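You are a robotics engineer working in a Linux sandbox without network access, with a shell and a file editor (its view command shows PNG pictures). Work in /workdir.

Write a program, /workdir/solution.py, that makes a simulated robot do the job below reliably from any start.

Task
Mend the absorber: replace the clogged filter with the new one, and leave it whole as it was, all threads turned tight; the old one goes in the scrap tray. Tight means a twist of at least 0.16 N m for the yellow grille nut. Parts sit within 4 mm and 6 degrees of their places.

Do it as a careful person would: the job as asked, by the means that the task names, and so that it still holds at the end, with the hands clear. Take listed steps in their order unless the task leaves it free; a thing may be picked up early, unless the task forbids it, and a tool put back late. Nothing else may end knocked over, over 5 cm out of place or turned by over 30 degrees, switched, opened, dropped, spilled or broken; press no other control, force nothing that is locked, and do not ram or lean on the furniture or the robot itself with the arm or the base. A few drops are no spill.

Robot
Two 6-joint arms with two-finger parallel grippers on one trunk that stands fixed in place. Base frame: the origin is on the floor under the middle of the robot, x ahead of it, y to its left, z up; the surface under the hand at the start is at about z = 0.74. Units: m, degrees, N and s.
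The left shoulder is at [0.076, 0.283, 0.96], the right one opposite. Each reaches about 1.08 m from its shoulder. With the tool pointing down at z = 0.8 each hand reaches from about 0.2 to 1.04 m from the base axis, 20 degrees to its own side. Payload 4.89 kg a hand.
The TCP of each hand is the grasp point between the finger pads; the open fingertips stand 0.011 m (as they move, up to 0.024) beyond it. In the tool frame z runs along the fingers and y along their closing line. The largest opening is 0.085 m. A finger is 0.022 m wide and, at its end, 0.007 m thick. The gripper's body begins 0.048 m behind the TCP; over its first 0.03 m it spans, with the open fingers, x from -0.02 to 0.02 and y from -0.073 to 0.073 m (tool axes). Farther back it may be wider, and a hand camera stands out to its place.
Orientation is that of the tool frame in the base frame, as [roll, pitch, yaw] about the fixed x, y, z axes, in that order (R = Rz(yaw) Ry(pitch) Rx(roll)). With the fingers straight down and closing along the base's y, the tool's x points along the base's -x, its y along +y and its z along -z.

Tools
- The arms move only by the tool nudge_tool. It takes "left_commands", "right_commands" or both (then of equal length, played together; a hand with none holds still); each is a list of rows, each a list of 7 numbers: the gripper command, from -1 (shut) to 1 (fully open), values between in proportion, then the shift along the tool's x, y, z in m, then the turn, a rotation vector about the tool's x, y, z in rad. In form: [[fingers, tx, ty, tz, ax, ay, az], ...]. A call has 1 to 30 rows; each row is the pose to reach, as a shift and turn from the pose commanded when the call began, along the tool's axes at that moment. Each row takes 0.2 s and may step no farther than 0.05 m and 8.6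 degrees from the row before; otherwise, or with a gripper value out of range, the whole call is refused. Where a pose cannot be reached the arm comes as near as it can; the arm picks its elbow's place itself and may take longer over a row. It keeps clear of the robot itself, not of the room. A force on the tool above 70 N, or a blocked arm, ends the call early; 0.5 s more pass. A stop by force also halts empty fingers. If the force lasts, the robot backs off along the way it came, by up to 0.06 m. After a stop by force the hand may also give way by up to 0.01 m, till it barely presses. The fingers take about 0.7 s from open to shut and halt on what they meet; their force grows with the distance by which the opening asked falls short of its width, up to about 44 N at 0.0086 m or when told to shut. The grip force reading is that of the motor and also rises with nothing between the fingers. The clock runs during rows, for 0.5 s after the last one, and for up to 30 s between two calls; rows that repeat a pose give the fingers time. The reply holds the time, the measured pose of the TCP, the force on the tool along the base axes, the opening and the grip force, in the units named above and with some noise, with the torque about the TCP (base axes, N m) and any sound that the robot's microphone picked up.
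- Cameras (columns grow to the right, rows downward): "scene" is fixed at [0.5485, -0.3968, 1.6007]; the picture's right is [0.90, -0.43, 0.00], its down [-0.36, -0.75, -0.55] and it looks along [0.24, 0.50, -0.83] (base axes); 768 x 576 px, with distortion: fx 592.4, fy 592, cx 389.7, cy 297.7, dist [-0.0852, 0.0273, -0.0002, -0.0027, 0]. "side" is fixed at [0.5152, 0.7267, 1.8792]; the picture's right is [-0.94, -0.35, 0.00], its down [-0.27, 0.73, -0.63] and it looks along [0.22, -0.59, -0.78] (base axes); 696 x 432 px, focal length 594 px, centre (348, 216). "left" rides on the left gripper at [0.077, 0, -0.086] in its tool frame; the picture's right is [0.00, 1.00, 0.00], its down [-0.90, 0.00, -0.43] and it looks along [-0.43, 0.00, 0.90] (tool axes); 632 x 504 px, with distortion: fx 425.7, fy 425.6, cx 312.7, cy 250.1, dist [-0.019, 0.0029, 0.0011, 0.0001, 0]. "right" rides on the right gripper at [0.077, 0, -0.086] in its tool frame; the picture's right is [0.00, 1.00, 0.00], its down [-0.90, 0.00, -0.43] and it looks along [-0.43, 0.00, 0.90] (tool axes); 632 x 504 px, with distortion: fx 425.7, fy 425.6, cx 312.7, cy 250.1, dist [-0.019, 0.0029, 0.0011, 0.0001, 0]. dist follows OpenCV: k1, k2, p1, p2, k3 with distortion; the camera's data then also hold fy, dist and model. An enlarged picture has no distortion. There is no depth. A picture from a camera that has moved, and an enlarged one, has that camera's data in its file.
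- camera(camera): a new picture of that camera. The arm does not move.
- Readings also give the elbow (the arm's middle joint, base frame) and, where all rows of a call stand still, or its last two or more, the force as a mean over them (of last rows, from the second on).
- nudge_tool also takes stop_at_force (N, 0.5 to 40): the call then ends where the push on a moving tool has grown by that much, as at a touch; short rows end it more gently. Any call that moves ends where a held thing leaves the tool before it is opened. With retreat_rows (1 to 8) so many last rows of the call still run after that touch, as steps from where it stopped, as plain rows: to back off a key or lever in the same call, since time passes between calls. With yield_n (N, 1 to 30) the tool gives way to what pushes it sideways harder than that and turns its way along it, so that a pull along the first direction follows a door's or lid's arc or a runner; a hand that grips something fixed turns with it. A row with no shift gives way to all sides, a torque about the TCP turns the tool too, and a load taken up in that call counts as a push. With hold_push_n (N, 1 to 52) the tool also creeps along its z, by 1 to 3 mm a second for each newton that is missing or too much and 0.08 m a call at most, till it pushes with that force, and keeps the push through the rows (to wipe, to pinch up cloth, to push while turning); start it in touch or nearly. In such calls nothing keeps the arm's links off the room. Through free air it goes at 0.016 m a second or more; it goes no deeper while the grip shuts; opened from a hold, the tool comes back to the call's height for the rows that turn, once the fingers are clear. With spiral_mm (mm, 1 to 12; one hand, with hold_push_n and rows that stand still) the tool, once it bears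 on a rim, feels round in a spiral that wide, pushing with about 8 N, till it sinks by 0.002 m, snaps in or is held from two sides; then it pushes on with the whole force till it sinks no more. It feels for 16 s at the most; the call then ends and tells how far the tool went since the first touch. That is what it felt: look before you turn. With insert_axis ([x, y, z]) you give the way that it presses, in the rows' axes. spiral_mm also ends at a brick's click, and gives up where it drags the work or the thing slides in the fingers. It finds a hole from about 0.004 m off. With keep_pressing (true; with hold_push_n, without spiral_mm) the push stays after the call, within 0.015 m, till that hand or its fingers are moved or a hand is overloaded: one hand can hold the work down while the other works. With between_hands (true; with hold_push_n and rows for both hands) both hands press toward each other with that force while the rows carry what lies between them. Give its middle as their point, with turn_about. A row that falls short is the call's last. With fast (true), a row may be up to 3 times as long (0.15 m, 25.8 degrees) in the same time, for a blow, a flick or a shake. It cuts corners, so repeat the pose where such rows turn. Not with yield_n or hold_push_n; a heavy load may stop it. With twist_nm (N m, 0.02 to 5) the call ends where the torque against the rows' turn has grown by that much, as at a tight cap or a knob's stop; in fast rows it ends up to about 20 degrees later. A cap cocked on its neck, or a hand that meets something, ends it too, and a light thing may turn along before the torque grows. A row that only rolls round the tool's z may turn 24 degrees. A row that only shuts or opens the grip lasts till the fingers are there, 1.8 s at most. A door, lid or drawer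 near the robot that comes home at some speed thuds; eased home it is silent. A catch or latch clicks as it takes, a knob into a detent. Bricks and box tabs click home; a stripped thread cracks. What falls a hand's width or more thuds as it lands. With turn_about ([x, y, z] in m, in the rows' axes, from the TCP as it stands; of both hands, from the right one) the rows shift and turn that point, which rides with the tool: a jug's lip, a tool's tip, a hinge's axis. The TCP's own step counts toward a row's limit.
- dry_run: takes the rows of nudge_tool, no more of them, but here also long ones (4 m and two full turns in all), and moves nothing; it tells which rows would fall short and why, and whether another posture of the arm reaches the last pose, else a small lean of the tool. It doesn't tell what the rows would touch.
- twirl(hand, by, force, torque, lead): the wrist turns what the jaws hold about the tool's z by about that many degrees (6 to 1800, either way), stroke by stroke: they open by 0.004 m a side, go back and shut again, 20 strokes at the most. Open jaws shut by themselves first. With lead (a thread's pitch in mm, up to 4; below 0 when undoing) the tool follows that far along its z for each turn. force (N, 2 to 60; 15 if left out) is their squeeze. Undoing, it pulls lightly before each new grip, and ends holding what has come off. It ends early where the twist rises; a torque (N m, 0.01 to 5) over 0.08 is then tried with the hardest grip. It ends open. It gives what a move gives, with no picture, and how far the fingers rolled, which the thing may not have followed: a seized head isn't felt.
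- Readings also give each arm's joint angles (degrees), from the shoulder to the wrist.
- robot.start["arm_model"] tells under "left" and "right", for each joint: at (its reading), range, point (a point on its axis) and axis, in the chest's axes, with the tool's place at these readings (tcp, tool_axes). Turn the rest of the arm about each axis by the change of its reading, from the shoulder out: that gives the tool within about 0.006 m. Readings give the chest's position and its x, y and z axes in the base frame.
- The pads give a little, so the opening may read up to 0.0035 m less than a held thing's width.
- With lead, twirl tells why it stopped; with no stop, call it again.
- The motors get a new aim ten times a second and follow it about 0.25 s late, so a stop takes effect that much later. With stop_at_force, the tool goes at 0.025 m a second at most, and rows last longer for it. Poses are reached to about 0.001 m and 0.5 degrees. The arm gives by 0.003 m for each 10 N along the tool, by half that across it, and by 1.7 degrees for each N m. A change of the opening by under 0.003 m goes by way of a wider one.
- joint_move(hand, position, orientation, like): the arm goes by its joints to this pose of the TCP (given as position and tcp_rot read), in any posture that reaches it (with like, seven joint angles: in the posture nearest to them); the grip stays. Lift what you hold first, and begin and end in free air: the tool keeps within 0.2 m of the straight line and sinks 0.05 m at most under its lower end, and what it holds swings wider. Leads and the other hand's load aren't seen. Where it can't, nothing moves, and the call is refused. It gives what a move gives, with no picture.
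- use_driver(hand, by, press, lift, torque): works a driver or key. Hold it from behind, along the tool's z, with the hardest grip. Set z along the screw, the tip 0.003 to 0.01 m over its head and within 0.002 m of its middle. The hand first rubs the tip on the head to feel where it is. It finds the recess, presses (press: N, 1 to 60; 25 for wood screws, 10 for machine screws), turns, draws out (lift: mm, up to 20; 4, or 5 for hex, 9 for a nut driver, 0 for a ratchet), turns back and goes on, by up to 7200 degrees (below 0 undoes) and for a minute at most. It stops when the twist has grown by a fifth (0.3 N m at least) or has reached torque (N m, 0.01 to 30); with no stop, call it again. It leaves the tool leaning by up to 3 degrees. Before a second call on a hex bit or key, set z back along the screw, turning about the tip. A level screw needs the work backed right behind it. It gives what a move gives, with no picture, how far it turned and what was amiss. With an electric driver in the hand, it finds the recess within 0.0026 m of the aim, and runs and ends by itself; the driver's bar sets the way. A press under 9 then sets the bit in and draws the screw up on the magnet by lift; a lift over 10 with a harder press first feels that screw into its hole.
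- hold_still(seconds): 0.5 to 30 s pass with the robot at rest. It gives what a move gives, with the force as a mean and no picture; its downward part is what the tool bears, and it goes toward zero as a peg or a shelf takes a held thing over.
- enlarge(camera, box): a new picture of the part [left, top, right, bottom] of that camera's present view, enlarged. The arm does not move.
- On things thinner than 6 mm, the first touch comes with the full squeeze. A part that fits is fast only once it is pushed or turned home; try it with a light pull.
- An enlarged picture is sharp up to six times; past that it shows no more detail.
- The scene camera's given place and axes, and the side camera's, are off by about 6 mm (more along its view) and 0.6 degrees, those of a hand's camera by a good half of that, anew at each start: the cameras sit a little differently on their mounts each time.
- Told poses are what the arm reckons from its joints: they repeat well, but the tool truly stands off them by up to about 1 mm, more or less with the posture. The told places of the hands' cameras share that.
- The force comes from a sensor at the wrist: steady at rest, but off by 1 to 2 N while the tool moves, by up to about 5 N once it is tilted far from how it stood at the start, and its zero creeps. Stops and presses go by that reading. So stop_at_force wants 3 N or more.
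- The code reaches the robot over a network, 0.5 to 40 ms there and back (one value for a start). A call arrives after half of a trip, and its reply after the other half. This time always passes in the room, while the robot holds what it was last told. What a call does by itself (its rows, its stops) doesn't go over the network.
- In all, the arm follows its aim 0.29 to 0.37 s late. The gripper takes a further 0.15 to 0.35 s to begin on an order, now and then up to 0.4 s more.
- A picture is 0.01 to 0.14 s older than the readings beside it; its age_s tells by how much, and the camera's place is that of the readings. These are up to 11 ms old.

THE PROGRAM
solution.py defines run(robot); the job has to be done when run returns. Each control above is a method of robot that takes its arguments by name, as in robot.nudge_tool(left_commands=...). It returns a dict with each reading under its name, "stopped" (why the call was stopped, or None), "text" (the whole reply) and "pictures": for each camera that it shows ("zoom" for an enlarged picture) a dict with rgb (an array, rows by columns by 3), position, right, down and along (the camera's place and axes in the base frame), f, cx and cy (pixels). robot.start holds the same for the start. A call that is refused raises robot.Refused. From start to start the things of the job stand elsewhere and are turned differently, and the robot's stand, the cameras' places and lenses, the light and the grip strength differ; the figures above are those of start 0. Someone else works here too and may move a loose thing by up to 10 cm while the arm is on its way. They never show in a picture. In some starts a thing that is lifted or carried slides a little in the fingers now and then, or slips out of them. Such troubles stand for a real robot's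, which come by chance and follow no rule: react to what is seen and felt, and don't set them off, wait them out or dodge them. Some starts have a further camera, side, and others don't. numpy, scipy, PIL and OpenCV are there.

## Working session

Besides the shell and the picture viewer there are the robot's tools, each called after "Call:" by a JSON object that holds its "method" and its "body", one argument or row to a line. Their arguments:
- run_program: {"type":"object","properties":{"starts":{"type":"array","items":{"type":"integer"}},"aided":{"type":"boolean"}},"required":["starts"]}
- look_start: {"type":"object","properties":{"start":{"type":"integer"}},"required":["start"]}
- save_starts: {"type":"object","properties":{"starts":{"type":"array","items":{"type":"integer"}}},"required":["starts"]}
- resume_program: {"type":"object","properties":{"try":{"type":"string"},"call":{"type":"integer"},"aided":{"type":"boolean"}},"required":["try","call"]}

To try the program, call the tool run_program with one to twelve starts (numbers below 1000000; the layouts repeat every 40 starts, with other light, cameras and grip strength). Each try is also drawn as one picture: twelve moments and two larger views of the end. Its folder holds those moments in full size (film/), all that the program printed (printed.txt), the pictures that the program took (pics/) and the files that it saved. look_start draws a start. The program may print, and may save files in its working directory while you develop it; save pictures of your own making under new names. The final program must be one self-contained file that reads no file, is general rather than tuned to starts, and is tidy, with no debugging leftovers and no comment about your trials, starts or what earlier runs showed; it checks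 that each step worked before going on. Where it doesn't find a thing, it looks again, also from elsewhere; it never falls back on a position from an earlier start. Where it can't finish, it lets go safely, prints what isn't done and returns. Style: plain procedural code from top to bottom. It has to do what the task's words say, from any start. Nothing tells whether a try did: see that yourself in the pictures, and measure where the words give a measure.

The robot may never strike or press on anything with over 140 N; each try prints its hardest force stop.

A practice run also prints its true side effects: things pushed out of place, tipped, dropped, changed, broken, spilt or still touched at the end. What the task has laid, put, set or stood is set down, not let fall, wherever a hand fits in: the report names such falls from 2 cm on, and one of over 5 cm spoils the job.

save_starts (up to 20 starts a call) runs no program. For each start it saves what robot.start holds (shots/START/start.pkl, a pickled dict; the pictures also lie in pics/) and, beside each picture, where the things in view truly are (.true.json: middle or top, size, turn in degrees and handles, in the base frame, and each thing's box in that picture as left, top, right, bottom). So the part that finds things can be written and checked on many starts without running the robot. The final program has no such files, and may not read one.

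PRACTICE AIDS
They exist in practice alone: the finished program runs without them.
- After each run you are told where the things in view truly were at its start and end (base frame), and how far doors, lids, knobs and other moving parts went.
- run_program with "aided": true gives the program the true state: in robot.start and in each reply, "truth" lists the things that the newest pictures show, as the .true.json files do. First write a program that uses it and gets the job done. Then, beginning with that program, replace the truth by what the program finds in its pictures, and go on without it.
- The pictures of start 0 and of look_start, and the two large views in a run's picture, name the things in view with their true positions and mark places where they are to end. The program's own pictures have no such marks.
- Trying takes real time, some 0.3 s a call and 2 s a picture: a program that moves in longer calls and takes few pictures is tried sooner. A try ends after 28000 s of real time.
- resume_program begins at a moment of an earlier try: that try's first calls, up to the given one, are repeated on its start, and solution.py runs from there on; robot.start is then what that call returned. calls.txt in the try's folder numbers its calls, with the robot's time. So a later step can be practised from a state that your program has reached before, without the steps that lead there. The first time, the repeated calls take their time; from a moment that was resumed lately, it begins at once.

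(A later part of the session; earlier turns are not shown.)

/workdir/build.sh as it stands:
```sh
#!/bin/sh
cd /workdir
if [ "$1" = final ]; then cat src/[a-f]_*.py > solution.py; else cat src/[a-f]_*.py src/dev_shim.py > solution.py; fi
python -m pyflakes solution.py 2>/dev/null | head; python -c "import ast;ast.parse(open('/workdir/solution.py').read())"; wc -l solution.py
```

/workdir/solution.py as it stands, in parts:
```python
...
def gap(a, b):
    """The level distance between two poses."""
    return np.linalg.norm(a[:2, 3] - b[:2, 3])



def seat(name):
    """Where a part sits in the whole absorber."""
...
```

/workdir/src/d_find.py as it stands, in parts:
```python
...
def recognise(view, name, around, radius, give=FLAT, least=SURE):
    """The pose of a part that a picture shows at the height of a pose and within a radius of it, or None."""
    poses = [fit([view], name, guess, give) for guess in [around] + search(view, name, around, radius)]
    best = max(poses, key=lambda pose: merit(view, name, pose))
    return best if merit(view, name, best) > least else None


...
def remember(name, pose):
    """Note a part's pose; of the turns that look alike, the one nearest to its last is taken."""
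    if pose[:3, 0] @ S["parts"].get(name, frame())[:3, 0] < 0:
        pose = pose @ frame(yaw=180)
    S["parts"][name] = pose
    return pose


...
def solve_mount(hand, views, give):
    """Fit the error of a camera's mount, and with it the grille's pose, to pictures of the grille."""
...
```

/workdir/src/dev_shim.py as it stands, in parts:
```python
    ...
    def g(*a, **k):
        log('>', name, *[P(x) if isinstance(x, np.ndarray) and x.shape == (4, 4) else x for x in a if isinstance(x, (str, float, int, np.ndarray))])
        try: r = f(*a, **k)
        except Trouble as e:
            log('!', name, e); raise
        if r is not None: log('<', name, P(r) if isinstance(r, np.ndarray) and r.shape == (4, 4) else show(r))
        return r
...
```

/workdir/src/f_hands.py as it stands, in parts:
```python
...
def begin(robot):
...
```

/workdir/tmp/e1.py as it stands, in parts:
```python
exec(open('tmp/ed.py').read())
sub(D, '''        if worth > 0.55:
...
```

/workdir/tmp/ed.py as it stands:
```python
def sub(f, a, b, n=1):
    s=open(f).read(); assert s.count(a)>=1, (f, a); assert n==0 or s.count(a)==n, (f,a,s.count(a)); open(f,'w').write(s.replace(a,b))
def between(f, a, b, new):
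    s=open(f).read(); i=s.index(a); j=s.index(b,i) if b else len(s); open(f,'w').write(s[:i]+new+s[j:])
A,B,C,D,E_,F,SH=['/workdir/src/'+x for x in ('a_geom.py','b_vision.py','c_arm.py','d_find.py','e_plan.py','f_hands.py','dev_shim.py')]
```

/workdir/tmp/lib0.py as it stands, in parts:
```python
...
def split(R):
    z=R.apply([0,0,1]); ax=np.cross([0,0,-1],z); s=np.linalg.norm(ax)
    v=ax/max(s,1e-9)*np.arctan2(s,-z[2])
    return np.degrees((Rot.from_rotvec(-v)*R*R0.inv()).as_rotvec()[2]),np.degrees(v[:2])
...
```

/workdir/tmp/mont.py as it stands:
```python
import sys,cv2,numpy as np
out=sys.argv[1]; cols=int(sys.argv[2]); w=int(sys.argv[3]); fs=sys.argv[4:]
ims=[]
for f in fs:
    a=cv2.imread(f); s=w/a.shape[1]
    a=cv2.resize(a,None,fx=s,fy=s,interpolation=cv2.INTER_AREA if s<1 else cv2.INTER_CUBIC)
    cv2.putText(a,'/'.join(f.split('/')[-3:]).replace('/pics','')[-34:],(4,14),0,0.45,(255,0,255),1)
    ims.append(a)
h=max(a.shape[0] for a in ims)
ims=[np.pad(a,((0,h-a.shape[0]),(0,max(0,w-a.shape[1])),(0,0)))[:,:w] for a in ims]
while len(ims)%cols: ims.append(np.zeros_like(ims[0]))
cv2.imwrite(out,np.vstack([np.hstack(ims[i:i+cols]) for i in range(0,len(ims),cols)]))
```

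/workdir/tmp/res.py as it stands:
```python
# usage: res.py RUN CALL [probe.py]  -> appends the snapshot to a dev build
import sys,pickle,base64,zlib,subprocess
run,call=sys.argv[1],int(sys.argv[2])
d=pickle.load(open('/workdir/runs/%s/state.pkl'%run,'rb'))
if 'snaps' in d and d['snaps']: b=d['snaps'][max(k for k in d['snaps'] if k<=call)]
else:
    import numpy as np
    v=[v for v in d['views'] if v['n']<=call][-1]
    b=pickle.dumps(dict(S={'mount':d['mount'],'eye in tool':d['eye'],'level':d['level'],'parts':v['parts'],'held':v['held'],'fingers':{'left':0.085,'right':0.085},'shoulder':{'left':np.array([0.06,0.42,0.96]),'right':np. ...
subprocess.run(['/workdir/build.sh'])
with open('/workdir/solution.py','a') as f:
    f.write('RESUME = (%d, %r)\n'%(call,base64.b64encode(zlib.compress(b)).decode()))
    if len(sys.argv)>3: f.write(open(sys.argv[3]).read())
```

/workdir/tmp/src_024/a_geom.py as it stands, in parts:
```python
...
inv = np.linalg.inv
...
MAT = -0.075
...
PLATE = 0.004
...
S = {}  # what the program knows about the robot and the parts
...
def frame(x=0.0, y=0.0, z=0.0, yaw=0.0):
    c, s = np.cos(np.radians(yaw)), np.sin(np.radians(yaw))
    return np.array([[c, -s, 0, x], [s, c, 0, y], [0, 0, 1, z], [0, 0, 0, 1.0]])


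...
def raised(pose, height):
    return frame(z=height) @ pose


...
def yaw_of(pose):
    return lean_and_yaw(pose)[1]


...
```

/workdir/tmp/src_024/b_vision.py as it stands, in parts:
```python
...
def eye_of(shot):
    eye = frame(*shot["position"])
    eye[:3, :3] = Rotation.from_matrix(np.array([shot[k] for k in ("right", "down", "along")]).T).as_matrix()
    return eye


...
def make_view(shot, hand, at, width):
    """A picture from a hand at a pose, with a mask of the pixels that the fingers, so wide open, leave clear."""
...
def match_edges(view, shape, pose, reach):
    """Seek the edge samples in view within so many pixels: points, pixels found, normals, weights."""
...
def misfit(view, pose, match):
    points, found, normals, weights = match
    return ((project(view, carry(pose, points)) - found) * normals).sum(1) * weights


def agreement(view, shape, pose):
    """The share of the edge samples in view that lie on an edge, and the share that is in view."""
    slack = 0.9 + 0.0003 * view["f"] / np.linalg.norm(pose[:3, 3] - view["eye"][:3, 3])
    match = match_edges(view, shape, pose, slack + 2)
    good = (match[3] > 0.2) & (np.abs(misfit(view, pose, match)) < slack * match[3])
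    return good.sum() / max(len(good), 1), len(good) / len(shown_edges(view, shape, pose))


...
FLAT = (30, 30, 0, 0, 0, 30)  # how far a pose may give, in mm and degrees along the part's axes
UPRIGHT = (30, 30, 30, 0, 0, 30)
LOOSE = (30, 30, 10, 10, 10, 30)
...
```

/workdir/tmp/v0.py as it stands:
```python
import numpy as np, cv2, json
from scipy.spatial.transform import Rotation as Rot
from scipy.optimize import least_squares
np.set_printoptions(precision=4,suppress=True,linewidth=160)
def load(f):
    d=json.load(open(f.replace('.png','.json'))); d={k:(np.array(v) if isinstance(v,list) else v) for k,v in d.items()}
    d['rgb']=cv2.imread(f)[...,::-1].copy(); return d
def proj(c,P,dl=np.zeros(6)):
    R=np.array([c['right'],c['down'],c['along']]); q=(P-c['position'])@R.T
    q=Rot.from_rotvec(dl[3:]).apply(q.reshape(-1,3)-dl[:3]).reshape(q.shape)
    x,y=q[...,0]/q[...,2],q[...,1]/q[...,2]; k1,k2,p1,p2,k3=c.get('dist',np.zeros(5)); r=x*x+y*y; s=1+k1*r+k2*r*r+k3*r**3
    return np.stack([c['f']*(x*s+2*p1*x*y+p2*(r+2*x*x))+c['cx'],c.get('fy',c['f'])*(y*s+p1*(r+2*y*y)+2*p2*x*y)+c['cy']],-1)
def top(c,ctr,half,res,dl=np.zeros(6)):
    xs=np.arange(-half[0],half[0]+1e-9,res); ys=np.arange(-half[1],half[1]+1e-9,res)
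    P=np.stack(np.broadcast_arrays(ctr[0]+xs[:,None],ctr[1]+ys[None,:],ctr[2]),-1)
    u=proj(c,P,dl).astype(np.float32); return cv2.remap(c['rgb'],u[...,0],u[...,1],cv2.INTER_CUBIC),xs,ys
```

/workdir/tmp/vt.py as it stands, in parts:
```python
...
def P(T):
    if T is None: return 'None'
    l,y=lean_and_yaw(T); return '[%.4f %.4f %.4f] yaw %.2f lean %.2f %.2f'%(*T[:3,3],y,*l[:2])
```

```bash
cd /workdir && python tmp/res.py 024_start105 344 && tail -c 200 solution.py | cut -c1-100; sed -n '343,347p' runs/024_start105/calls.txt | cut -c1-150
```

```text
1621 solution.py
1hFdZOWtb7Wl4TVWSG/20UrtkMTi3G/UuLh/h1Qd3aS8Xbt5Kt66xU8k8ja4u/sVA8XDfnPQLLsrVsD0bq6NcsCzYr5Jq54JHL+K
343 816.3 s nudge_tool
344 818.0 s nudge_tool
345 821.2 s nudge_tool
346 821.2 s camera
347 834.8 s nudge_tool
```

Call:
{"method": "resume_program", "body": {
  "try": "024_start105",
  "call": 344,
  "aided": true
}}

```text
start 105: the program ran to its end; ended at 1117 s after 146 calls; force stops 0; side effects: none; picture: runs/025_start105/film.png
truly, at the start (base frame, m): new filter middle [0.955, -0.025, 0.761], turned -90.0 degrees; white dust filter middle [0.87, 0.17, 0.817], turned -90.0 degrees; blue grille middle [0.87, 0.17, 0.837], turned -90.0 degrees; yellow grille nut middle [0.87, 0.243, 0.839], turned -90.0 degrees; yellow grille nut middle [0.87, 0.097, 0.839], turned -90.0 degrees; scrap tray top [0.788, -0.1, 0.756], turned -90.0 degrees; absorber housing middle [0.87, 0.17, 0.795], turned -90.0 degrees; scrap tray middle [0.788, -0.1, 0.763], turned -90.0 degrees; absorber work board middle [0.86, 0.17, 0.75], turned -90.0 degrees
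truly, at the end (base frame, m): new filter middle [0.871, 0.169, 0.799], turned -90.0 degrees; white dust filter middle [0.871, 0.169, 0.817], turned -90.0 degrees; blue grille middle [0.87, 0.169, 0.837], turned -90.0 degrees; yellow grille nut middle [0.871, 0.242, 0.839], turned 120.0 degrees; yellow grille nut middle [0.87, 0.096, 0.839], turned -46.0 degrees; clogged filter middle [0.789, -0.1, 0.765], turned -90.0 degrees; scrap tray top [0.788, -0.1, 0.756], turned -90.0 degrees
The filter is changed, the absorber is whole and both nuts are tight.
```

```bash
cd /workdir && cp -r src tmp/src_025 && ./build.sh final && awk 'length>120' solution.py | wc -l && grep -nE "open\(|pickle|truth|start [0-9]|trial|debug|TODO" solution.py; grep -n "#" solution.py | cut -c1-170; python - <<'EOF'
import re
s=open('/workdir/solution.py').read()
print([m.start() for m in re.finditer(r'\n\n\n\n',s)])
for n in re.findall(r'^(?:def )?([A-Za-z_]+)(?:\(| =)',s,re.M):
    if len(re.findall(r'\b'+n+r'\b',s))<2: print('unused',n)
EOF
```

```text
1480 solution.py
0
1369:def in_the_open(name):
1380:        stops = ["mat", "rim", "aside"] if in_the_open(name) else ["aside", "mat", "rim"]
17:# Sizes in m. Heights count from the top of the housing.
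21:MOUTH = 0.0597  # half the width of the opening for the filters
28:WHEEL = 0.009  # the height of a nut's wheel; the rest of it is a narrow hub
37:TIGHT = 0.29  # N m, well above the 0.16 that is asked and below what the fingers can hold
39:S = {}  # what the program knows about the robot and the parts
46:# ---------------------------------------------------------------- poses
113:# ---------------------------------------------------------------- what the parts look like
194:# ---------------------------------------------------------------- cameras
251:# ---------------------------------------------------------------- fitting edges
253:STEADY = 2  # an edge's step has to be so many times its unevenness along the edge
334:FLAT = (30, 30, 0, 0, 0, 30)  # how far a pose may give, in mm and degrees along the part's axes
390:# ---------------------------------------------------------------- parts that have fallen
392:WAYS = 16  # directions in a picture that edges are sorted by
395:NUT_END = np.array([ring(radius, 16)[:, :3] for radius in (0.002, 0.005, 0.0075)])  # in the bore, on and off the hub
555:# ---------------------------------------------------------------- moving the arms
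559:ROLL_LIMIT = 150  # degrees either way that the last joint is used for
560:CRUISE = 0.09  # the TCP's height over the housing at which an empty hand clears everything
727:# ---------------------------------------------------------------- finding things
729:SURE = 0.65  # the merit from which a picture counts as showing a part
871:    spread = np.degrees(np.arcsin(0.08 / max(0.015 - spare, 0.08)))  # less where the hand looks on from afar
916:# ---------------------------------------------------------------- choosing places and grips
918:# Where parts are best kept while they are out, relative to the housing; the mat decides if they can.
922:ROOM = 0.018  # how much wider than a part the fingers open to go round it
1057:    if place == "aside":  # gripped like an upright nut that stands there
1075:# ---------------------------------------------------------------- picking up and setting down
1077:HELD = (30, 30, 10, 15, 15, 30)  # how far a part's pose in the fingers may give
1078:ASIDE = [(0, 0), (0.0015, 0), (-0.0015, 0), (0, 0.0015), (0, -0.0015)]  # successive aims at a tight fit
1211:# ---------------------------------------------------------------- the nuts
1214:THREAD = 0.0055  # how far a nut travels between the start of the thread and its seat
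1341:# ---------------------------------------------------------------- the job
1457:    S["level"] = TABLE + HOUSING_ABOVE_TABLE  # the top of the housing, until it has been felt
1469:        for step in STEPS + [("clogged filter", "tray")]:  # at the end, one more look into the tray
[3314]
unused run
```

```bash
cd /workdir && python - <<'EOF'
exec(open('tmp/ed.py').read())
sub(A, '''b[:2, 3])



def seat''', '''b[:2, 3])


def seat''')
EOF
./build.sh final && sed -n '105,116p' solution.py && cp solution.py tmp/final_026.py
```

```text
1479 solution.py
    return np.linalg.norm(a[:2, 3] - b[:2, 3])


def seat(name):
    """Where a part sits in the whole absorber."""
    return S["parts"]["housing"] @ frame(*SEATS[name])

# ---------------------------------------------------------------- what the parts look like

def rim(x, y, half_x, half_y, step=0.003):
    """Samples along a rectangle, one row each: the point and the way out."""
    rows = []
```

Call:
{"method": "run_program", "body": {
  "starts": [200,201,202,203,204,205,206,207,208,209,210,211],
  "aided": false
}}

```text
start 200: the program ran to its end; ended at 821 s after 395 calls; force stops 0; side effects: none; picture: runs/026_start200/film.png
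truly, at the start (base frame, m): new filter middle [0.905, -0.075, 0.761], turned -90.0 degrees; white dust filter middle [0.82, 0.12, 0.817], turned -90.0 degrees; blue grille middle [0.82, 0.12, 0.837], turned -90.0 degrees; yellow grille nut middle [0.82, 0.193, 0.839], turned -90.0 degrees; yellow grille nut middle [0.82, 0.047, 0.839], turned -90.0 degrees; scrap tray top [0.738, -0.15, 0.756], turned -90.0 degrees; scrap tray middle [0.738, -0.15, 0.763], turned -90.0 degrees; absorber housing middle [0.82, 0.12, 0.795], turned -90.0 degrees
truly, at the end (base frame, m): new filter middle [0.82, 0.119, 0.799], turned -90.0 degrees; white dust filter middle [0.819, 0.119, 0.817], turned -91.0 degrees; blue grille middle [0.819, 0.119, 0.837], turned -90.0 degrees; yellow grille nut middle [0.82, 0.192, 0.839], turned -74.0 degrees; yellow grille nut middle [0.819, 0.046, 0.839], turned -49.0 degrees; clogged filter middle [0.739, -0.15, 0.765], turned -90.0 degrees; scrap tray top [0.738, -0.15, 0.756], turned -90.0 degrees
The filter is changed, the absorber is whole and both nuts are tight.

start 201: the program ran to its end; ended at 44 s after 20 calls; force stops 0; side effects: none; picture: runs/026_start201/film.png
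truly, at the start (base frame, m): new filter middle [0.905, -0.125, 0.761], turned -90.0 degrees; white dust filter middle [0.82, 0.07, 0.817], turned -90.0 degrees; blue grille middle [0.82, 0.07, 0.837], turned -90.0 degrees; yellow grille nut middle [0.82, 0.143, 0.839], turned -90.0 degrees; yellow grille nut middle [0.82, -0.003, 0.839], turned -90.0 degrees; scrap tray top [0.738, -0.2, 0.756], turned -90.0 degrees; scrap tray middle [0.738, -0.2, 0.763], turned -90.0 degrees
truly, at the end (base frame, m): new filter middle [0.905, -0.125, 0.761], turned -90.0 degrees; white dust filter middle [0.82, 0.07, 0.817], turned -90.0 degrees; blue grille middle [0.82, 0.07, 0.837], turned -90.0 degrees; yellow grille nut middle [0.82, 0.143, 0.839], turned -90.0 degrees; yellow grille nut middle [0.82, -0.003, 0.839], turned -90.0 degrees; scrap tray top [0.738, -0.2, 0.756], turned -90.0 degrees; teal t-shirt middle [0.729, 0.685, 0.778], its own corners (two of the hem, then the upper outer ends) [[0.738, 0.807, 0.746], [0.719, 0.658, 0.745], [0.786, 0.679, 0.745], [0.753, 0.723, 0.75]], the middle of its top edge [0.755, 0.727, 0.77], 18% lying open; laundry basket middle [0.725, 0.69, 0.78], turned -90.0 degrees
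Stopped: the left camera's pictures of the grille do not agree.
Not done: left nut to the mat, right nut to the mat, grille to the mat, dust filter to the mat, clogged filter to the tray, new filter to the housing, dust filter to the housing, grille to the housing, right nut to the housing, left nut to the housing.

start 202: the program ran to its end; ended at 907 s after 426 calls; force stops 0; side effects: none; picture: runs/026_start202/film.png
truly, at the start (base frame, m): new filter middle [0.919, -0.097, 0.761], turned -88.0 degrees; white dust filter middle [0.82, 0.07, 0.817], turned -90.0 degrees; blue grille middle [0.82, 0.07, 0.837], turned -90.0 degrees; yellow grille nut middle [0.82, 0.143, 0.839], turned -90.0 degrees; yellow grille nut middle [0.82, -0.003, 0.839], turned -90.0 degrees; scrap tray top [0.738, -0.2, 0.756], turned -90.0 degrees; absorber housing middle [0.82, 0.07, 0.795], turned -90.0 degrees; absorber work board middle [0.81, 0.07, 0.75], turned -90.0 degrees; scrap tray middle [0.738, -0.2, 0.763], turned -90.0 degrees
truly, at the end (base frame, m): new filter middle [0.82, 0.069, 0.799], turned -90.0 degrees; white dust filter middle [0.82, 0.069, 0.817], turned -90.0 degrees; blue grille middle [0.82, 0.07, 0.837], turned -90.0 degrees; yellow grille nut middle [0.82, 0.142, 0.839], turned -46.0 degrees; yellow grille nut middle [0.82, -0.004, 0.839], turned -54.0 degrees; clogged filter middle [0.738, -0.199, 0.765], turned -89.0 degrees; scrap tray top [0.738, -0.2, 0.756], turned -90.0 degrees; teal t-shirt middle [0.729, 0.685, 0.778], its own corners (two of the hem, then the upper outer ends) [[0.738, 0.807, 0.746], [0.719, 0.658, 0.745], [0.786, 0.679, 0.745], [0.753, 0.723, 0.75]], the middle of its top edge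 [0.755, 0.727, 0.77], 18% lying open; laundry basket middle [0.725, 0.69, 0.78], turned -90.0 degrees
Starting over with the new filter: the fingers met something on their way to the new filter.
Starting over with the right nut: the right nut did not come up with the fingers.
The filter is changed, the absorber is whole and both nuts are tight.

start 203: the program ran to its end; ended at 792 s after 393 calls; force stops 0; side effects: none; picture: runs/026_start203/film.png
truly, at the start (base frame, m): new filter middle [0.955, -0.175, 0.761], turned -90.0 degrees; white dust filter middle [0.87, 0.02, 0.817], turned -90.0 degrees; blue grille middle [0.87, 0.02, 0.837], turned -90.0 degrees; yellow grille nut middle [0.87, 0.093, 0.839], turned -90.0 degrees; yellow grille nut middle [0.87, -0.053, 0.839], turned -90.0 degrees; scrap tray top [0.788, -0.25, 0.756], turned -90.0 degrees; scrap tray middle [0.788, -0.25, 0.763], turned -90.0 degrees; absorber housing middle [0.87, 0.02, 0.795], turned -90.0 degrees
truly, at the end (base frame, m): new filter middle [0.869, 0.02, 0.799], turned -90.0 degrees; white dust filter middle [0.87, 0.019, 0.817], turned -90.0 degrees; blue grille middle [0.87, 0.019, 0.837], turned -90.0 degrees; yellow grille nut middle [0.87, 0.092, 0.839], turned -43.0 degrees; yellow grille nut middle [0.87, -0.054, 0.839], turned -105.0 degrees; clogged filter middle [0.788, -0.251, 0.765], turned -90.0 degrees; scrap tray top [0.788, -0.25, 0.756], turned -90.0 degrees; teal t-shirt middle [0.779, 0.635, 0.778], its own corners (two of the hem, then the upper outer ends) [[0.788, 0.757, 0.746], [0.769, 0.608, 0.745], [0.836, 0.629, 0.745], [0.803, 0.673, 0.75]], the middle of its top edge [0.805, 0.677, 0.77], 18% lying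 open; laundry basket middle [0.775, 0.64, 0.78], turned -90.0 degrees
The filter is changed, the absorber is whole and both nuts are tight.

start 204: the program ran to its end; ended at 786 s after 396 calls; force stops 0; side effects: none; picture: runs/026_start204/film.png
truly, at the start (base frame, m): new filter middle [0.923, -0.116, 0.761], turned 95.0 degrees; white dust filter middle [0.82, 0.17, 0.817], turned -90.0 degrees; blue grille middle [0.82, 0.17, 0.837], turned -90.0 degrees; yellow grille nut middle [0.82, 0.243, 0.839], turned -90.0 degrees; yellow grille nut middle [0.82, 0.097, 0.839], turned -90.0 degrees; scrap tray top [0.738, -0.1, 0.756], turned -90.0 degrees; scrap tray middle [0.738, -0.1, 0.763], turned -90.0 degrees; absorber housing middle [0.82, 0.17, 0.795], turned -90.0 degrees; absorber work board middle [0.81, 0.17, 0.75], turned -90.0 degrees
truly, at the end (base frame, m): new filter middle [0.821, 0.169, 0.799], turned 90.0 degrees; white dust filter middle [0.82, 0.169, 0.817], turned -90.0 degrees; blue grille middle [0.821, 0.169, 0.837], turned -90.0 degrees; yellow grille nut middle [0.82, 0.242, 0.839], turned -71.0 degrees; yellow grille nut middle [0.82, 0.096, 0.839], turned -74.0 degrees; clogged filter middle [0.733, -0.1, 0.765], turned -90.0 degrees; scrap tray top [0.738, -0.1, 0.756], turned -90.0 degrees
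The filter is changed, the absorber is whole and both nuts are tight.

start 205: the program ran to its end; ended at 771 s after 392 calls; force stops 0; side effects: none; picture: runs/026_start205/film.png
truly, at the start (base frame, m): new filter middle [0.905, -0.075, 0.761], turned -90.0 degrees; white dust filter middle [0.82, 0.12, 0.817], turned -90.0 degrees; blue grille middle [0.82, 0.12, 0.837], turned -90.0 degrees; yellow grille nut middle [0.82, 0.193, 0.839], turned -90.0 degrees; yellow grille nut middle [0.82, 0.047, 0.839], turned -90.0 degrees; scrap tray top [0.738, -0.15, 0.756], turned -90.0 degrees; scrap tray middle [0.738, -0.15, 0.763], turned -90.0 degrees; absorber housing middle [0.82, 0.12, 0.795], turned -90.0 degrees; absorber work board middle [0.81, 0.12, 0.75], turned -90.0 degrees
truly, at the end (base frame, m): new filter middle [0.82, 0.119, 0.799], turned -90.0 degrees; white dust filter middle [0.82, 0.119, 0.817], turned -89.0 degrees; blue grille middle [0.82, 0.12, 0.837], turned -90.0 degrees; yellow grille nut middle [0.819, 0.192, 0.839], turned -72.0 degrees; yellow grille nut middle [0.82, 0.046, 0.839], turned -46.0 degrees; clogged filter middle [0.739, -0.15, 0.765], turned -90.0 degrees; scrap tray top [0.738, -0.15, 0.756], turned -90.0 degrees
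The filter is changed, the absorber is whole and both nuts are tight.

start 206: the program ran to its end; ended at 820 s after 400 calls; force stops 0; side effects: none; picture: runs/026_start206/film.png
truly, at the start (base frame, m): new filter middle [0.89, -0.072, 0.761], turned 177.0 degrees; white dust filter middle [0.82, 0.17, 0.817], turned -90.0 degrees; blue grille middle [0.82, 0.17, 0.837], turned -90.0 degrees; yellow grille nut middle [0.82, 0.243, 0.839], turned -90.0 degrees; yellow grille nut middle [0.82, 0.097, 0.839], turned -90.0 degrees; scrap tray top [0.738, -0.1, 0.756], turned -90.0 degrees; scrap tray middle [0.738, -0.1, 0.763], turned -90.0 degrees; absorber housing middle [0.82, 0.17, 0.795], turned -90.0 degrees
truly, at the end (base frame, m): new filter middle [0.82, 0.169, 0.799], turned 90.0 degrees; white dust filter middle [0.82, 0.169, 0.817], turned -90.0 degrees; blue grille middle [0.82, 0.169, 0.837], turned -90.0 degrees; yellow grille nut middle [0.82, 0.242, 0.839], turned -76.0 degrees; yellow grille nut middle [0.82, 0.096, 0.839], turned -73.0 degrees; clogged filter middle [0.739, -0.1, 0.765], turned -90.0 degrees; scrap tray top [0.738, -0.1, 0.756], turned -90.0 degrees
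The filter is changed, the absorber is whole and both nuts are tight.

start 207: the program ran to its end; ended at 877 s after 416 calls; force stops 0; side effects: none; picture: runs/026_start207/film.png
truly, at the start (base frame, m): new filter middle [0.955, -0.075, 0.761], turned -90.0 degrees; white dust filter middle [0.87, 0.12, 0.817], turned -90.0 degrees; blue grille middle [0.87, 0.12, 0.837], turned -90.0 degrees; yellow grille nut middle [0.87, 0.193, 0.839], turned -90.0 degrees; yellow grille nut middle [0.87, 0.047, 0.839], turned -90.0 degrees; scrap tray top [0.788, -0.15, 0.756], turned -90.0 degrees; absorber housing middle [0.87, 0.12, 0.795], turned -90.0 degrees; absorber work board middle [0.86, 0.12, 0.75], turned -90.0 degrees; scrap tray middle [0.788, -0.15, 0.763], turned -90.0 degrees
truly, at the end (base frame, m): new filter middle [0.87, 0.119, 0.799], turned -90.0 degrees; white dust filter middle [0.87, 0.119, 0.817], turned -90.0 degrees; blue grille middle [0.87, 0.119, 0.837], turned -90.0 degrees; yellow grille nut middle [0.87, 0.192, 0.839], turned -103.0 degrees; yellow grille nut middle [0.869, 0.046, 0.839], turned -93.0 degrees; clogged filter middle [0.788, -0.15, 0.765], turned -90.0 degrees; scrap tray top [0.788, -0.15, 0.756], turned -90.0 degrees
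Starting over with the new filter: the fingers shut to 0.0029 m, which is not the new filter.
The filter is changed, the absorber is whole and both nuts are tight.

start 208: the program ran to its end; ended at 864 s after 419 calls; force stops 0; side effects: none; picture: runs/026_start208/film.png
truly, at the start (base frame, m): new filter middle [0.905, -0.075, 0.761], turned -90.0 degrees; white dust filter middle [0.82, 0.12, 0.817], turned -90.0 degrees; blue grille middle [0.82, 0.12, 0.837], turned -90.0 degrees; yellow grille nut middle [0.82, 0.193, 0.839], turned -90.0 degrees; yellow grille nut middle [0.82, 0.047, 0.839], turned -90.0 degrees; scrap tray top [0.738, -0.15, 0.756], turned -90.0 degrees; absorber housing middle [0.82, 0.12, 0.795], turned -90.0 degrees; scrap tray middle [0.738, -0.15, 0.763], turned -90.0 degrees; absorber work board middle [0.81, 0.12, 0.75], turned -90.0 degrees
truly, at the end (base frame, m): new filter middle [0.821, 0.12, 0.799], turned -90.0 degrees; white dust filter middle [0.819, 0.12, 0.817], turned -90.0 degrees; blue grille middle [0.82, 0.12, 0.837], turned -90.0 degrees; yellow grille nut middle [0.82, 0.192, 0.839], turned -69.0 degrees; yellow grille nut middle [0.82, 0.046, 0.839], turned -46.0 degrees; clogged filter middle [0.738, -0.15, 0.765], turned -90.0 degrees; scrap tray top [0.738, -0.15, 0.756], turned -90.0 degrees
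Starting over with the grille: the grille did not come up with the fingers.
The filter is changed, the absorber is whole and both nuts are tight.

start 209: the program ran to its end; ended at 786 s after 394 calls; force stops 0; side effects: none; picture: runs/026_start209/film.png
truly, at the start (base frame, m): new filter middle [0.888, -0.055, 0.761], turned 95.0 degrees; white dust filter middle [0.82, 0.12, 0.817], turned -90.0 degrees; blue grille middle [0.82, 0.12, 0.837], turned -90.0 degrees; yellow grille nut middle [0.82, 0.193, 0.839], turned -90.0 degrees; yellow grille nut middle [0.82, 0.047, 0.839], turned -90.0 degrees; scrap tray top [0.738, -0.15, 0.756], turned -90.0 degrees; scrap tray middle [0.738, -0.15, 0.763], turned -90.0 degrees; absorber housing middle [0.82, 0.12, 0.795], turned -90.0 degrees; absorber work board middle [0.81, 0.12, 0.75], turned -90.0 degrees
truly, at the end (base frame, m): new filter middle [0.82, 0.119, 0.799], turned 90.0 degrees; white dust filter middle [0.819, 0.119, 0.817], turned -91.0 degrees; blue grille middle [0.821, 0.119, 0.837], turned -90.0 degrees; yellow grille nut middle [0.82, 0.192, 0.839], turned -71.0 degrees; yellow grille nut middle [0.82, 0.046, 0.839], turned -51.0 degrees; clogged filter middle [0.738, -0.15, 0.765], turned -90.0 degrees; scrap tray top [0.738, -0.15, 0.756], turned -90.0 degrees
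The filter is changed, the absorber is whole and both nuts are tight.

start 210: the program ran to its end; ended at 810 s after 392 calls; force stops 0; side effects: none; picture: runs/026_start210/film.png
truly, at the start (base frame, m): new filter middle [0.955, -0.175, 0.761], turned -90.0 degrees; white dust filter middle [0.87, 0.02, 0.817], turned -90.0 degrees; blue grille middle [0.87, 0.02, 0.837], turned -90.0 degrees; yellow grille nut middle [0.87, 0.093, 0.839], turned -90.0 degrees; yellow grille nut middle [0.87, -0.053, 0.839], turned -90.0 degrees; scrap tray top [0.788, -0.25, 0.756], turned -90.0 degrees; scrap tray middle [0.788, -0.25, 0.763], turned -90.0 degrees; absorber housing middle [0.87, 0.02, 0.795], turned -90.0 degrees; absorber work board middle [0.86, 0.02, 0.75], turned -90.0 degrees
truly, at the end (base frame, m): new filter middle [0.87, 0.019, 0.799], turned -90.0 degrees; white dust filter middle [0.869, 0.02, 0.817], turned -90.0 degrees; blue grille middle [0.87, 0.02, 0.837], turned -90.0 degrees; yellow grille nut middle [0.87, 0.093, 0.839], turned -41.0 degrees; yellow grille nut middle [0.87, -0.053, 0.839], turned -103.0 degrees; clogged filter middle [0.789, -0.249, 0.765], turned -90.0 degrees; scrap tray top [0.788, -0.25, 0.756], turned -90.0 degrees; teal t-shirt middle [0.779, 0.636, 0.778], its own corners (two of the hem, then the upper outer ends) [[0.787, 0.757, 0.746], [0.768, 0.609, 0.745], [0.836, 0.63, 0.745], [0.803, 0.673, 0.75]], the middle of its top edge [0.805, 0.678, 0.77], 18% lying open; laundry basket middle [0.775, 0.64, 0.78], turned -90.0 degrees
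The filter is changed, the absorber is whole and both nuts are tight.

start 211: the program ran to its end; ended at 756 s after 392 calls; force stops 0; side effects: none; picture: runs/026_start211/film.png
truly, at the start (base frame, m): new filter middle [0.955, 0.025, 0.761], turned -90.0 degrees; white dust filter middle [0.87, 0.22, 0.817], turned -90.0 degrees; blue grille middle [0.87, 0.22, 0.837], turned -90.0 degrees; yellow grille nut middle [0.87, 0.293, 0.839], turned -90.0 degrees; yellow grille nut middle [0.87, 0.147, 0.839], turned -90.0 degrees; scrap tray top [0.788, -0.05, 0.756], turned -90.0 degrees; scrap tray middle [0.788, -0.05, 0.763], turned -90.0 degrees
truly, at the end (base frame, m): new filter middle [0.87, 0.219, 0.799], turned -90.0 degrees; white dust filter middle [0.87, 0.219, 0.817], turned -90.0 degrees; blue grille middle [0.871, 0.219, 0.837], turned -90.0 degrees; yellow grille nut middle [0.87, 0.292, 0.839], turned -76.0 degrees; yellow grille nut middle [0.87, 0.146, 0.839], turned -70.0 degrees; clogged filter middle [0.789, -0.05, 0.765], turned -90.0 degrees; scrap tray top [0.788, -0.05, 0.756], turned -90.0 degrees
The filter is changed, the absorber is whole and both nuts are tight.
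```

```bash
cd /workdir && ls runs/026_start201/pics/*.png && cat runs/026_start201/calls.txt && python tmp/mont.py tmp/m.jpg 3 600 $(ls runs/026_start201/pics/*.png | grep -v '/000_')
```

```text
runs/026_start201/pics/000_left.png
runs/026_start201/pics/000_right.png
runs/026_start201/pics/000_scene.png
runs/026_start201/pics/000_side.png
runs/026_start201/pics/003_left.png
runs/026_start201/pics/006_left.png
runs/026_start201/pics/008_left.png
runs/026_start201/pics/010_left.png
runs/026_start201/pics/013_left.png
runs/026_start201/pics/017_left.png
1 2.6 s nudge_tool
2 4.9 s nudge_tool
3 4.9 s camera
4 10.5 s nudge_tool
5 10.5 s camera
6 12.5 s nudge_tool
7 12.5 s camera
8 14.5 s nudge_tool
9 14.5 s camera
10 18.2 s nudge_tool
11 18.2 s camera
12 23.4 s nudge_tool
13 24.7 s nudge_tool
14 24.7 s camera
15 31.7 s nudge_tool
16 33.0 s nudge_tool
17 34.4 s nudge_tool
18 35.7 s nudge_tool
19 37.0 s nudge_tool
20 44.2 s nudge_tool
```

View /workdir/tmp/m.jpg

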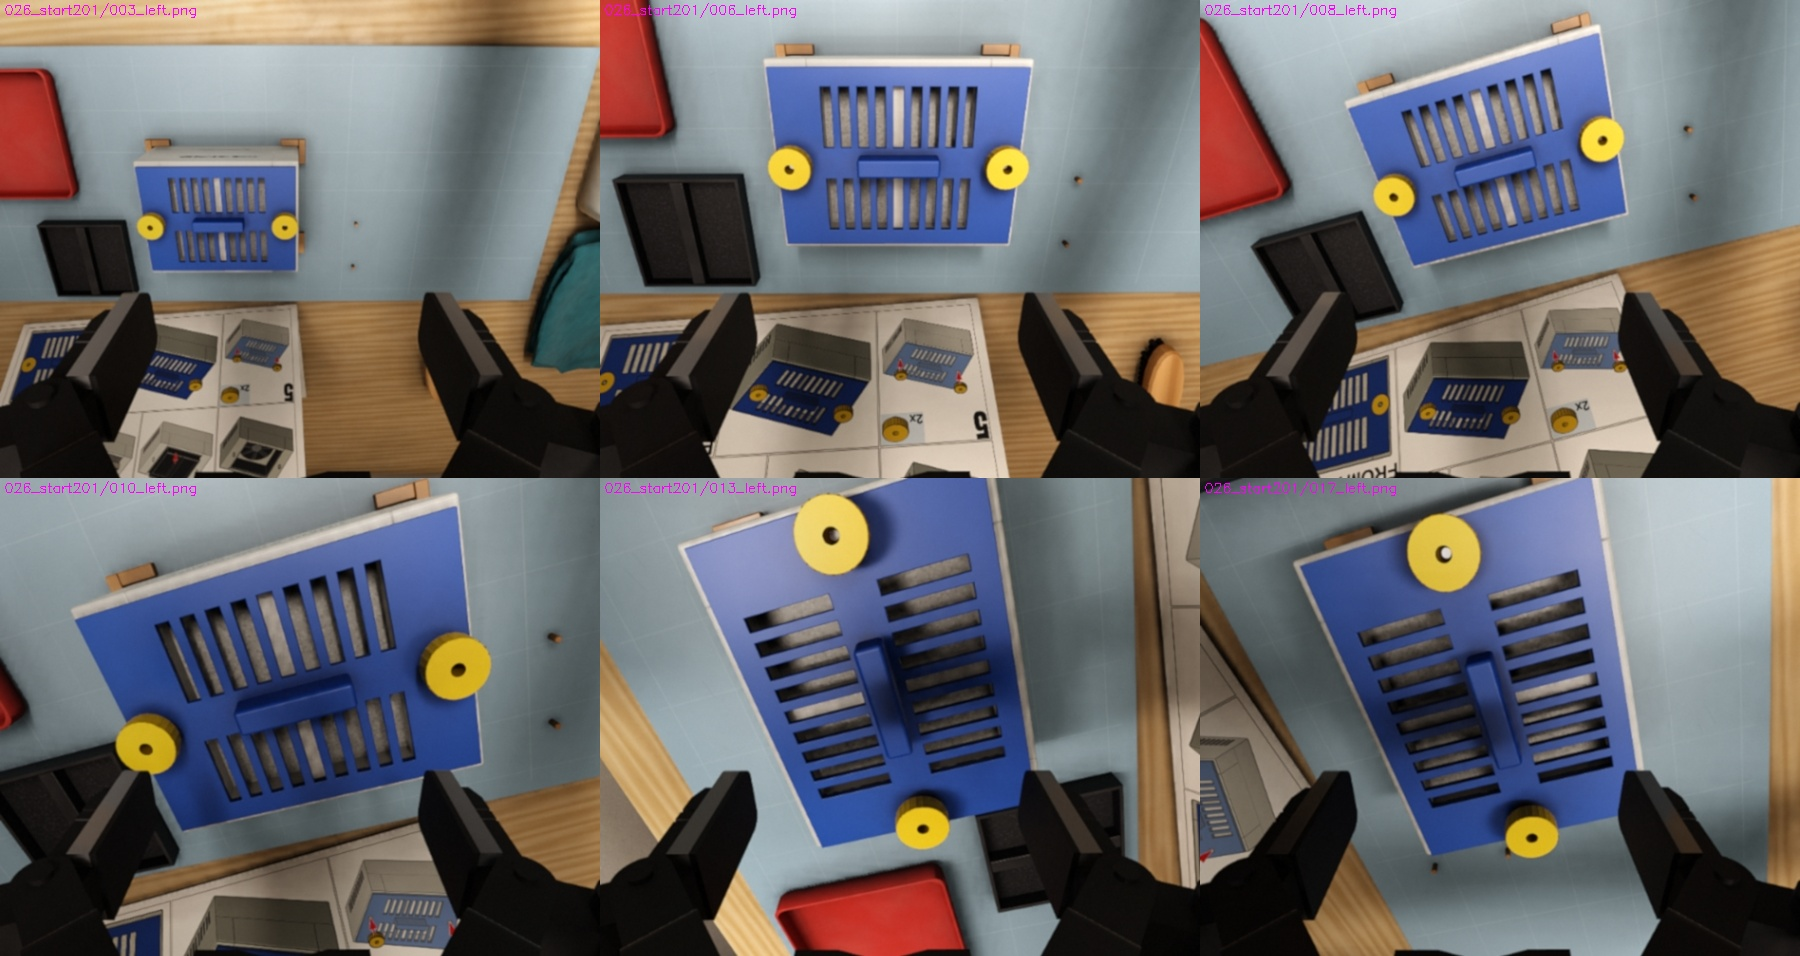

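Call:
{"method": "save_starts", "body": {
  "starts": [201]
}}

```text
shots/201: start.pkl, pics/000_scene.true.json, pics/000_right.true.json, pics/000_left.true.json, pics/000_side.true.json
```

```bash
cd /workdir && cat > tmp/p3.py <<'EOF'
exec(open('tmp/vt.py').read())
class R: pass
r=R(); r.start=pickle.load(open('shots/201/start.pkl','rb'))
begin(r)
def load(n):
    s=v0.load('runs/026_start201/pics/%03d_left.png'%n); at=eye_of(s)@inv(S['eye in hand']['left']); return make_view(s,'left',at,0.085)
v=load(3); around=frame(0.72,0.15,S['level']+MAT); around=frame(x=0.1)@around
pose=recognise(v,'grille',raised(around,PLATE-MAT),0.4,LOOSE,0.4); print(P(pose))
pose=recognise(load(6),'grille',pose,0.05,LOOSE,0.55); print(P(pose))
remember('grille',frame(*pose[:3,3],yaw_of(pose)))
views=[load(n) for n in (8,10,13,17)]
def dbg():
    for v in views:
        p=recognise(v,'grille',S['parts']['grille'],0.03,LOOSE,0.5); print('  ',P(p), p is not None and np.round(agreement(v,'grille',p),2))
dbg()
S['parts']['grille']=g=solve_mount('left',views,UPRIGHT); print('g',P(g),P(S['mount']['left']))
print([np.abs(misfit(v,g,match_edges(v,'grille',g,2.5))).mean().round(2) for v in views])
m0=S['mount']['left'].copy()
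for lev in (0.8268,0.8278,0.8288):
    S['mount']['left']=m0; S['level']=lev; S['parts']['grille']=g.copy(); S['parts']['grille'][2,3]=lev+PLATE
    dbg()
    try: h=solve_mount('left',views,FLAT); print(lev,P(h),P(S['mount']['left']),[np.abs(misfit(v,h,match_edges(v,'grille',h,2.5))).mean().round(2) for v in views])
    except Trouble as e: print(lev,e)
EOF
sleep 5; ls shots/201; python tmp/p3.py
```

```text
pics
start.pkl
[0.8226 0.0639 0.8145] yaw -0.43 lean -0.79 1.21
[0.8211 0.0659 0.8166] yaw -0.17 lean -0.33 0.29
   [0.8199 0.0654 0.8162] yaw -0.18 lean -0.41 0.67 [0.91 1.  ]
   [0.8197 0.0660 0.8171] yaw -0.19 lean -0.52 0.53 [0.9  0.99]
   [0.8139 0.0690 0.8179] yaw -0.12 lean 0.02 -0.36 [0.83 0.93]
   [0.8227 0.0716 0.8176] yaw -0.09 lean -0.02 0.10 [0.85 0.95]
g [0.8182 0.0702 0.8183] yaw -0.11 lean 0.00 0.00 [0.0029 -0.0020 -0.0019] yaw 0.07 lean 0.00 0.25
[np.float64(0.51), np.float64(0.43), np.float64(0.59), np.float64(0.51)]
   [0.8185 0.0701 0.8170] yaw -0.14 lean -0.16 0.60 [0.9 1. ]
   [0.8182 0.0703 0.8180] yaw -0.14 lean -0.27 0.46 [0.91 0.99]
   [0.8182 0.0705 0.8188] yaw -0.08 lean -0.04 -0.61 [0.83 0.93]
   [0.8184 0.0701 0.8185] yaw -0.05 lean 0.04 0.35 [0.85 0.95]
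0.8268 [0.8182 0.0703 0.8308] yaw -0.11 lean 0.00 0.00 [0.0029 0.0032 -0.0131] yaw 0.07 lean -0.04 0.25 [np.float64(0.53), np.float64(0.45), np.float64(0.59), np.float64(0.5)]
   [0.8185 0.0701 0.8170] yaw -0.13 lean -0.16 0.60 [0.9 1. ]
   [0.8182 0.0703 0.8180] yaw -0.14 lean -0.27 0.46 [0.9  0.99]
   [0.8182 0.0705 0.8188] yaw -0.08 lean -0.05 -0.59 [0.83 0.93]
   [0.8184 0.0701 0.8185] yaw -0.05 lean 0.05 0.37 [0.85 0.95]
0.8278 [0.8182 0.0703 0.8318] yaw -0.11 lean 0.00 0.00 [0.0029 0.0036 -0.0140] yaw 0.07 lean -0.05 0.25 [np.float64(0.53), np.float64(0.45), np.float64(0.59), np.float64(0.51)]
   [0.8185 0.0701 0.8170] yaw -0.14 lean -0.17 0.60 [0.9 1. ]
   [0.8182 0.0703 0.8180] yaw -0.14 lean -0.27 0.46 [0.9  0.99]
   [0.8189 0.0471 0.8210] yaw 1.17 lean -2.47 -1.37 [0.52 0.94]
   [0.8186 0.0583 0.8185] yaw -0.13 lean -0.14 0.90 [0.69 0.91]
0.8288 the left camera's pictures of the grille do not agree
```

```bash
cd /workdir && cat > tmp/p4.py <<'EOF'
exec(open('tmp/vt.py').read())
M={};lev=[]
for f in sorted(glob.glob('runs/0[12]*/state.pkl')):
    d=pickle.load(open(f,'rb'))
    s=int(f.split('start')[1].split('/')[0])
    if not d.get('mount') or len(d['mount'])<2 or 'eye2' not in d: continue
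    for h,m in d['mount'].items(): M[s,h]=np.r_[m[:3,3]*1e3,Rotation.from_matrix(m[:3,:3]).as_rotvec(degrees=True)]
    lev.append(d['level'])
A=np.array(list(M.values())); print(len(A)); print('sd',A.std(0)); print('min',A.min(0)); print('max',A.max(0)); print('level',min(lev),max(lev))
print(np.sort(A[:,2]).round(1))
EOF
python tmp/p4.py
```

```text
86
sd [2.1612 2.5773 3.9729 0.1793 0.145  0.1057]
min [-4.8573 -5.5106 -9.2175 -0.6092 -0.3518 -0.4065]
max [ 5.44    7.7205 11.2963  0.2971  0.3876  0.3682]
level 0.8266 0.8288
[-9.2 -8.4 -8.4 -7.6 -7.6 -6.8 -6.8 -6.7 -6.6 -6.6 -6.5 -6.5 -6.  -5.8 -5.2 -5.2 -5.2 -5.1 -4.7 -4.7 -4.2 -4.2 -4.2 -3.9 -3.9 -3.8 -3.4 -3.3 -2.9 -2.8 -2.6 -2.6 -2.5
 -2.3 -2.3 -2.3 -2.3 -2.1 -2.1 -2.  -1.9 -1.9 -1.8 -1.7 -1.5 -1.4 -1.4 -1.3 -1.1 -1.1 -1.1 -0.9 -0.6 -0.4 -0.2 -0.2 -0.2  0.2  0.3  0.4  0.5  0.6  0.6  0.9  1.4  1.6
  1.7  2.   2.1  2.1  2.2  2.2  2.7  2.8  3.1  3.3  4.2  4.4  4.5  4.6  4.6  5.2  5.4  6.1  6.8 11.3]
```

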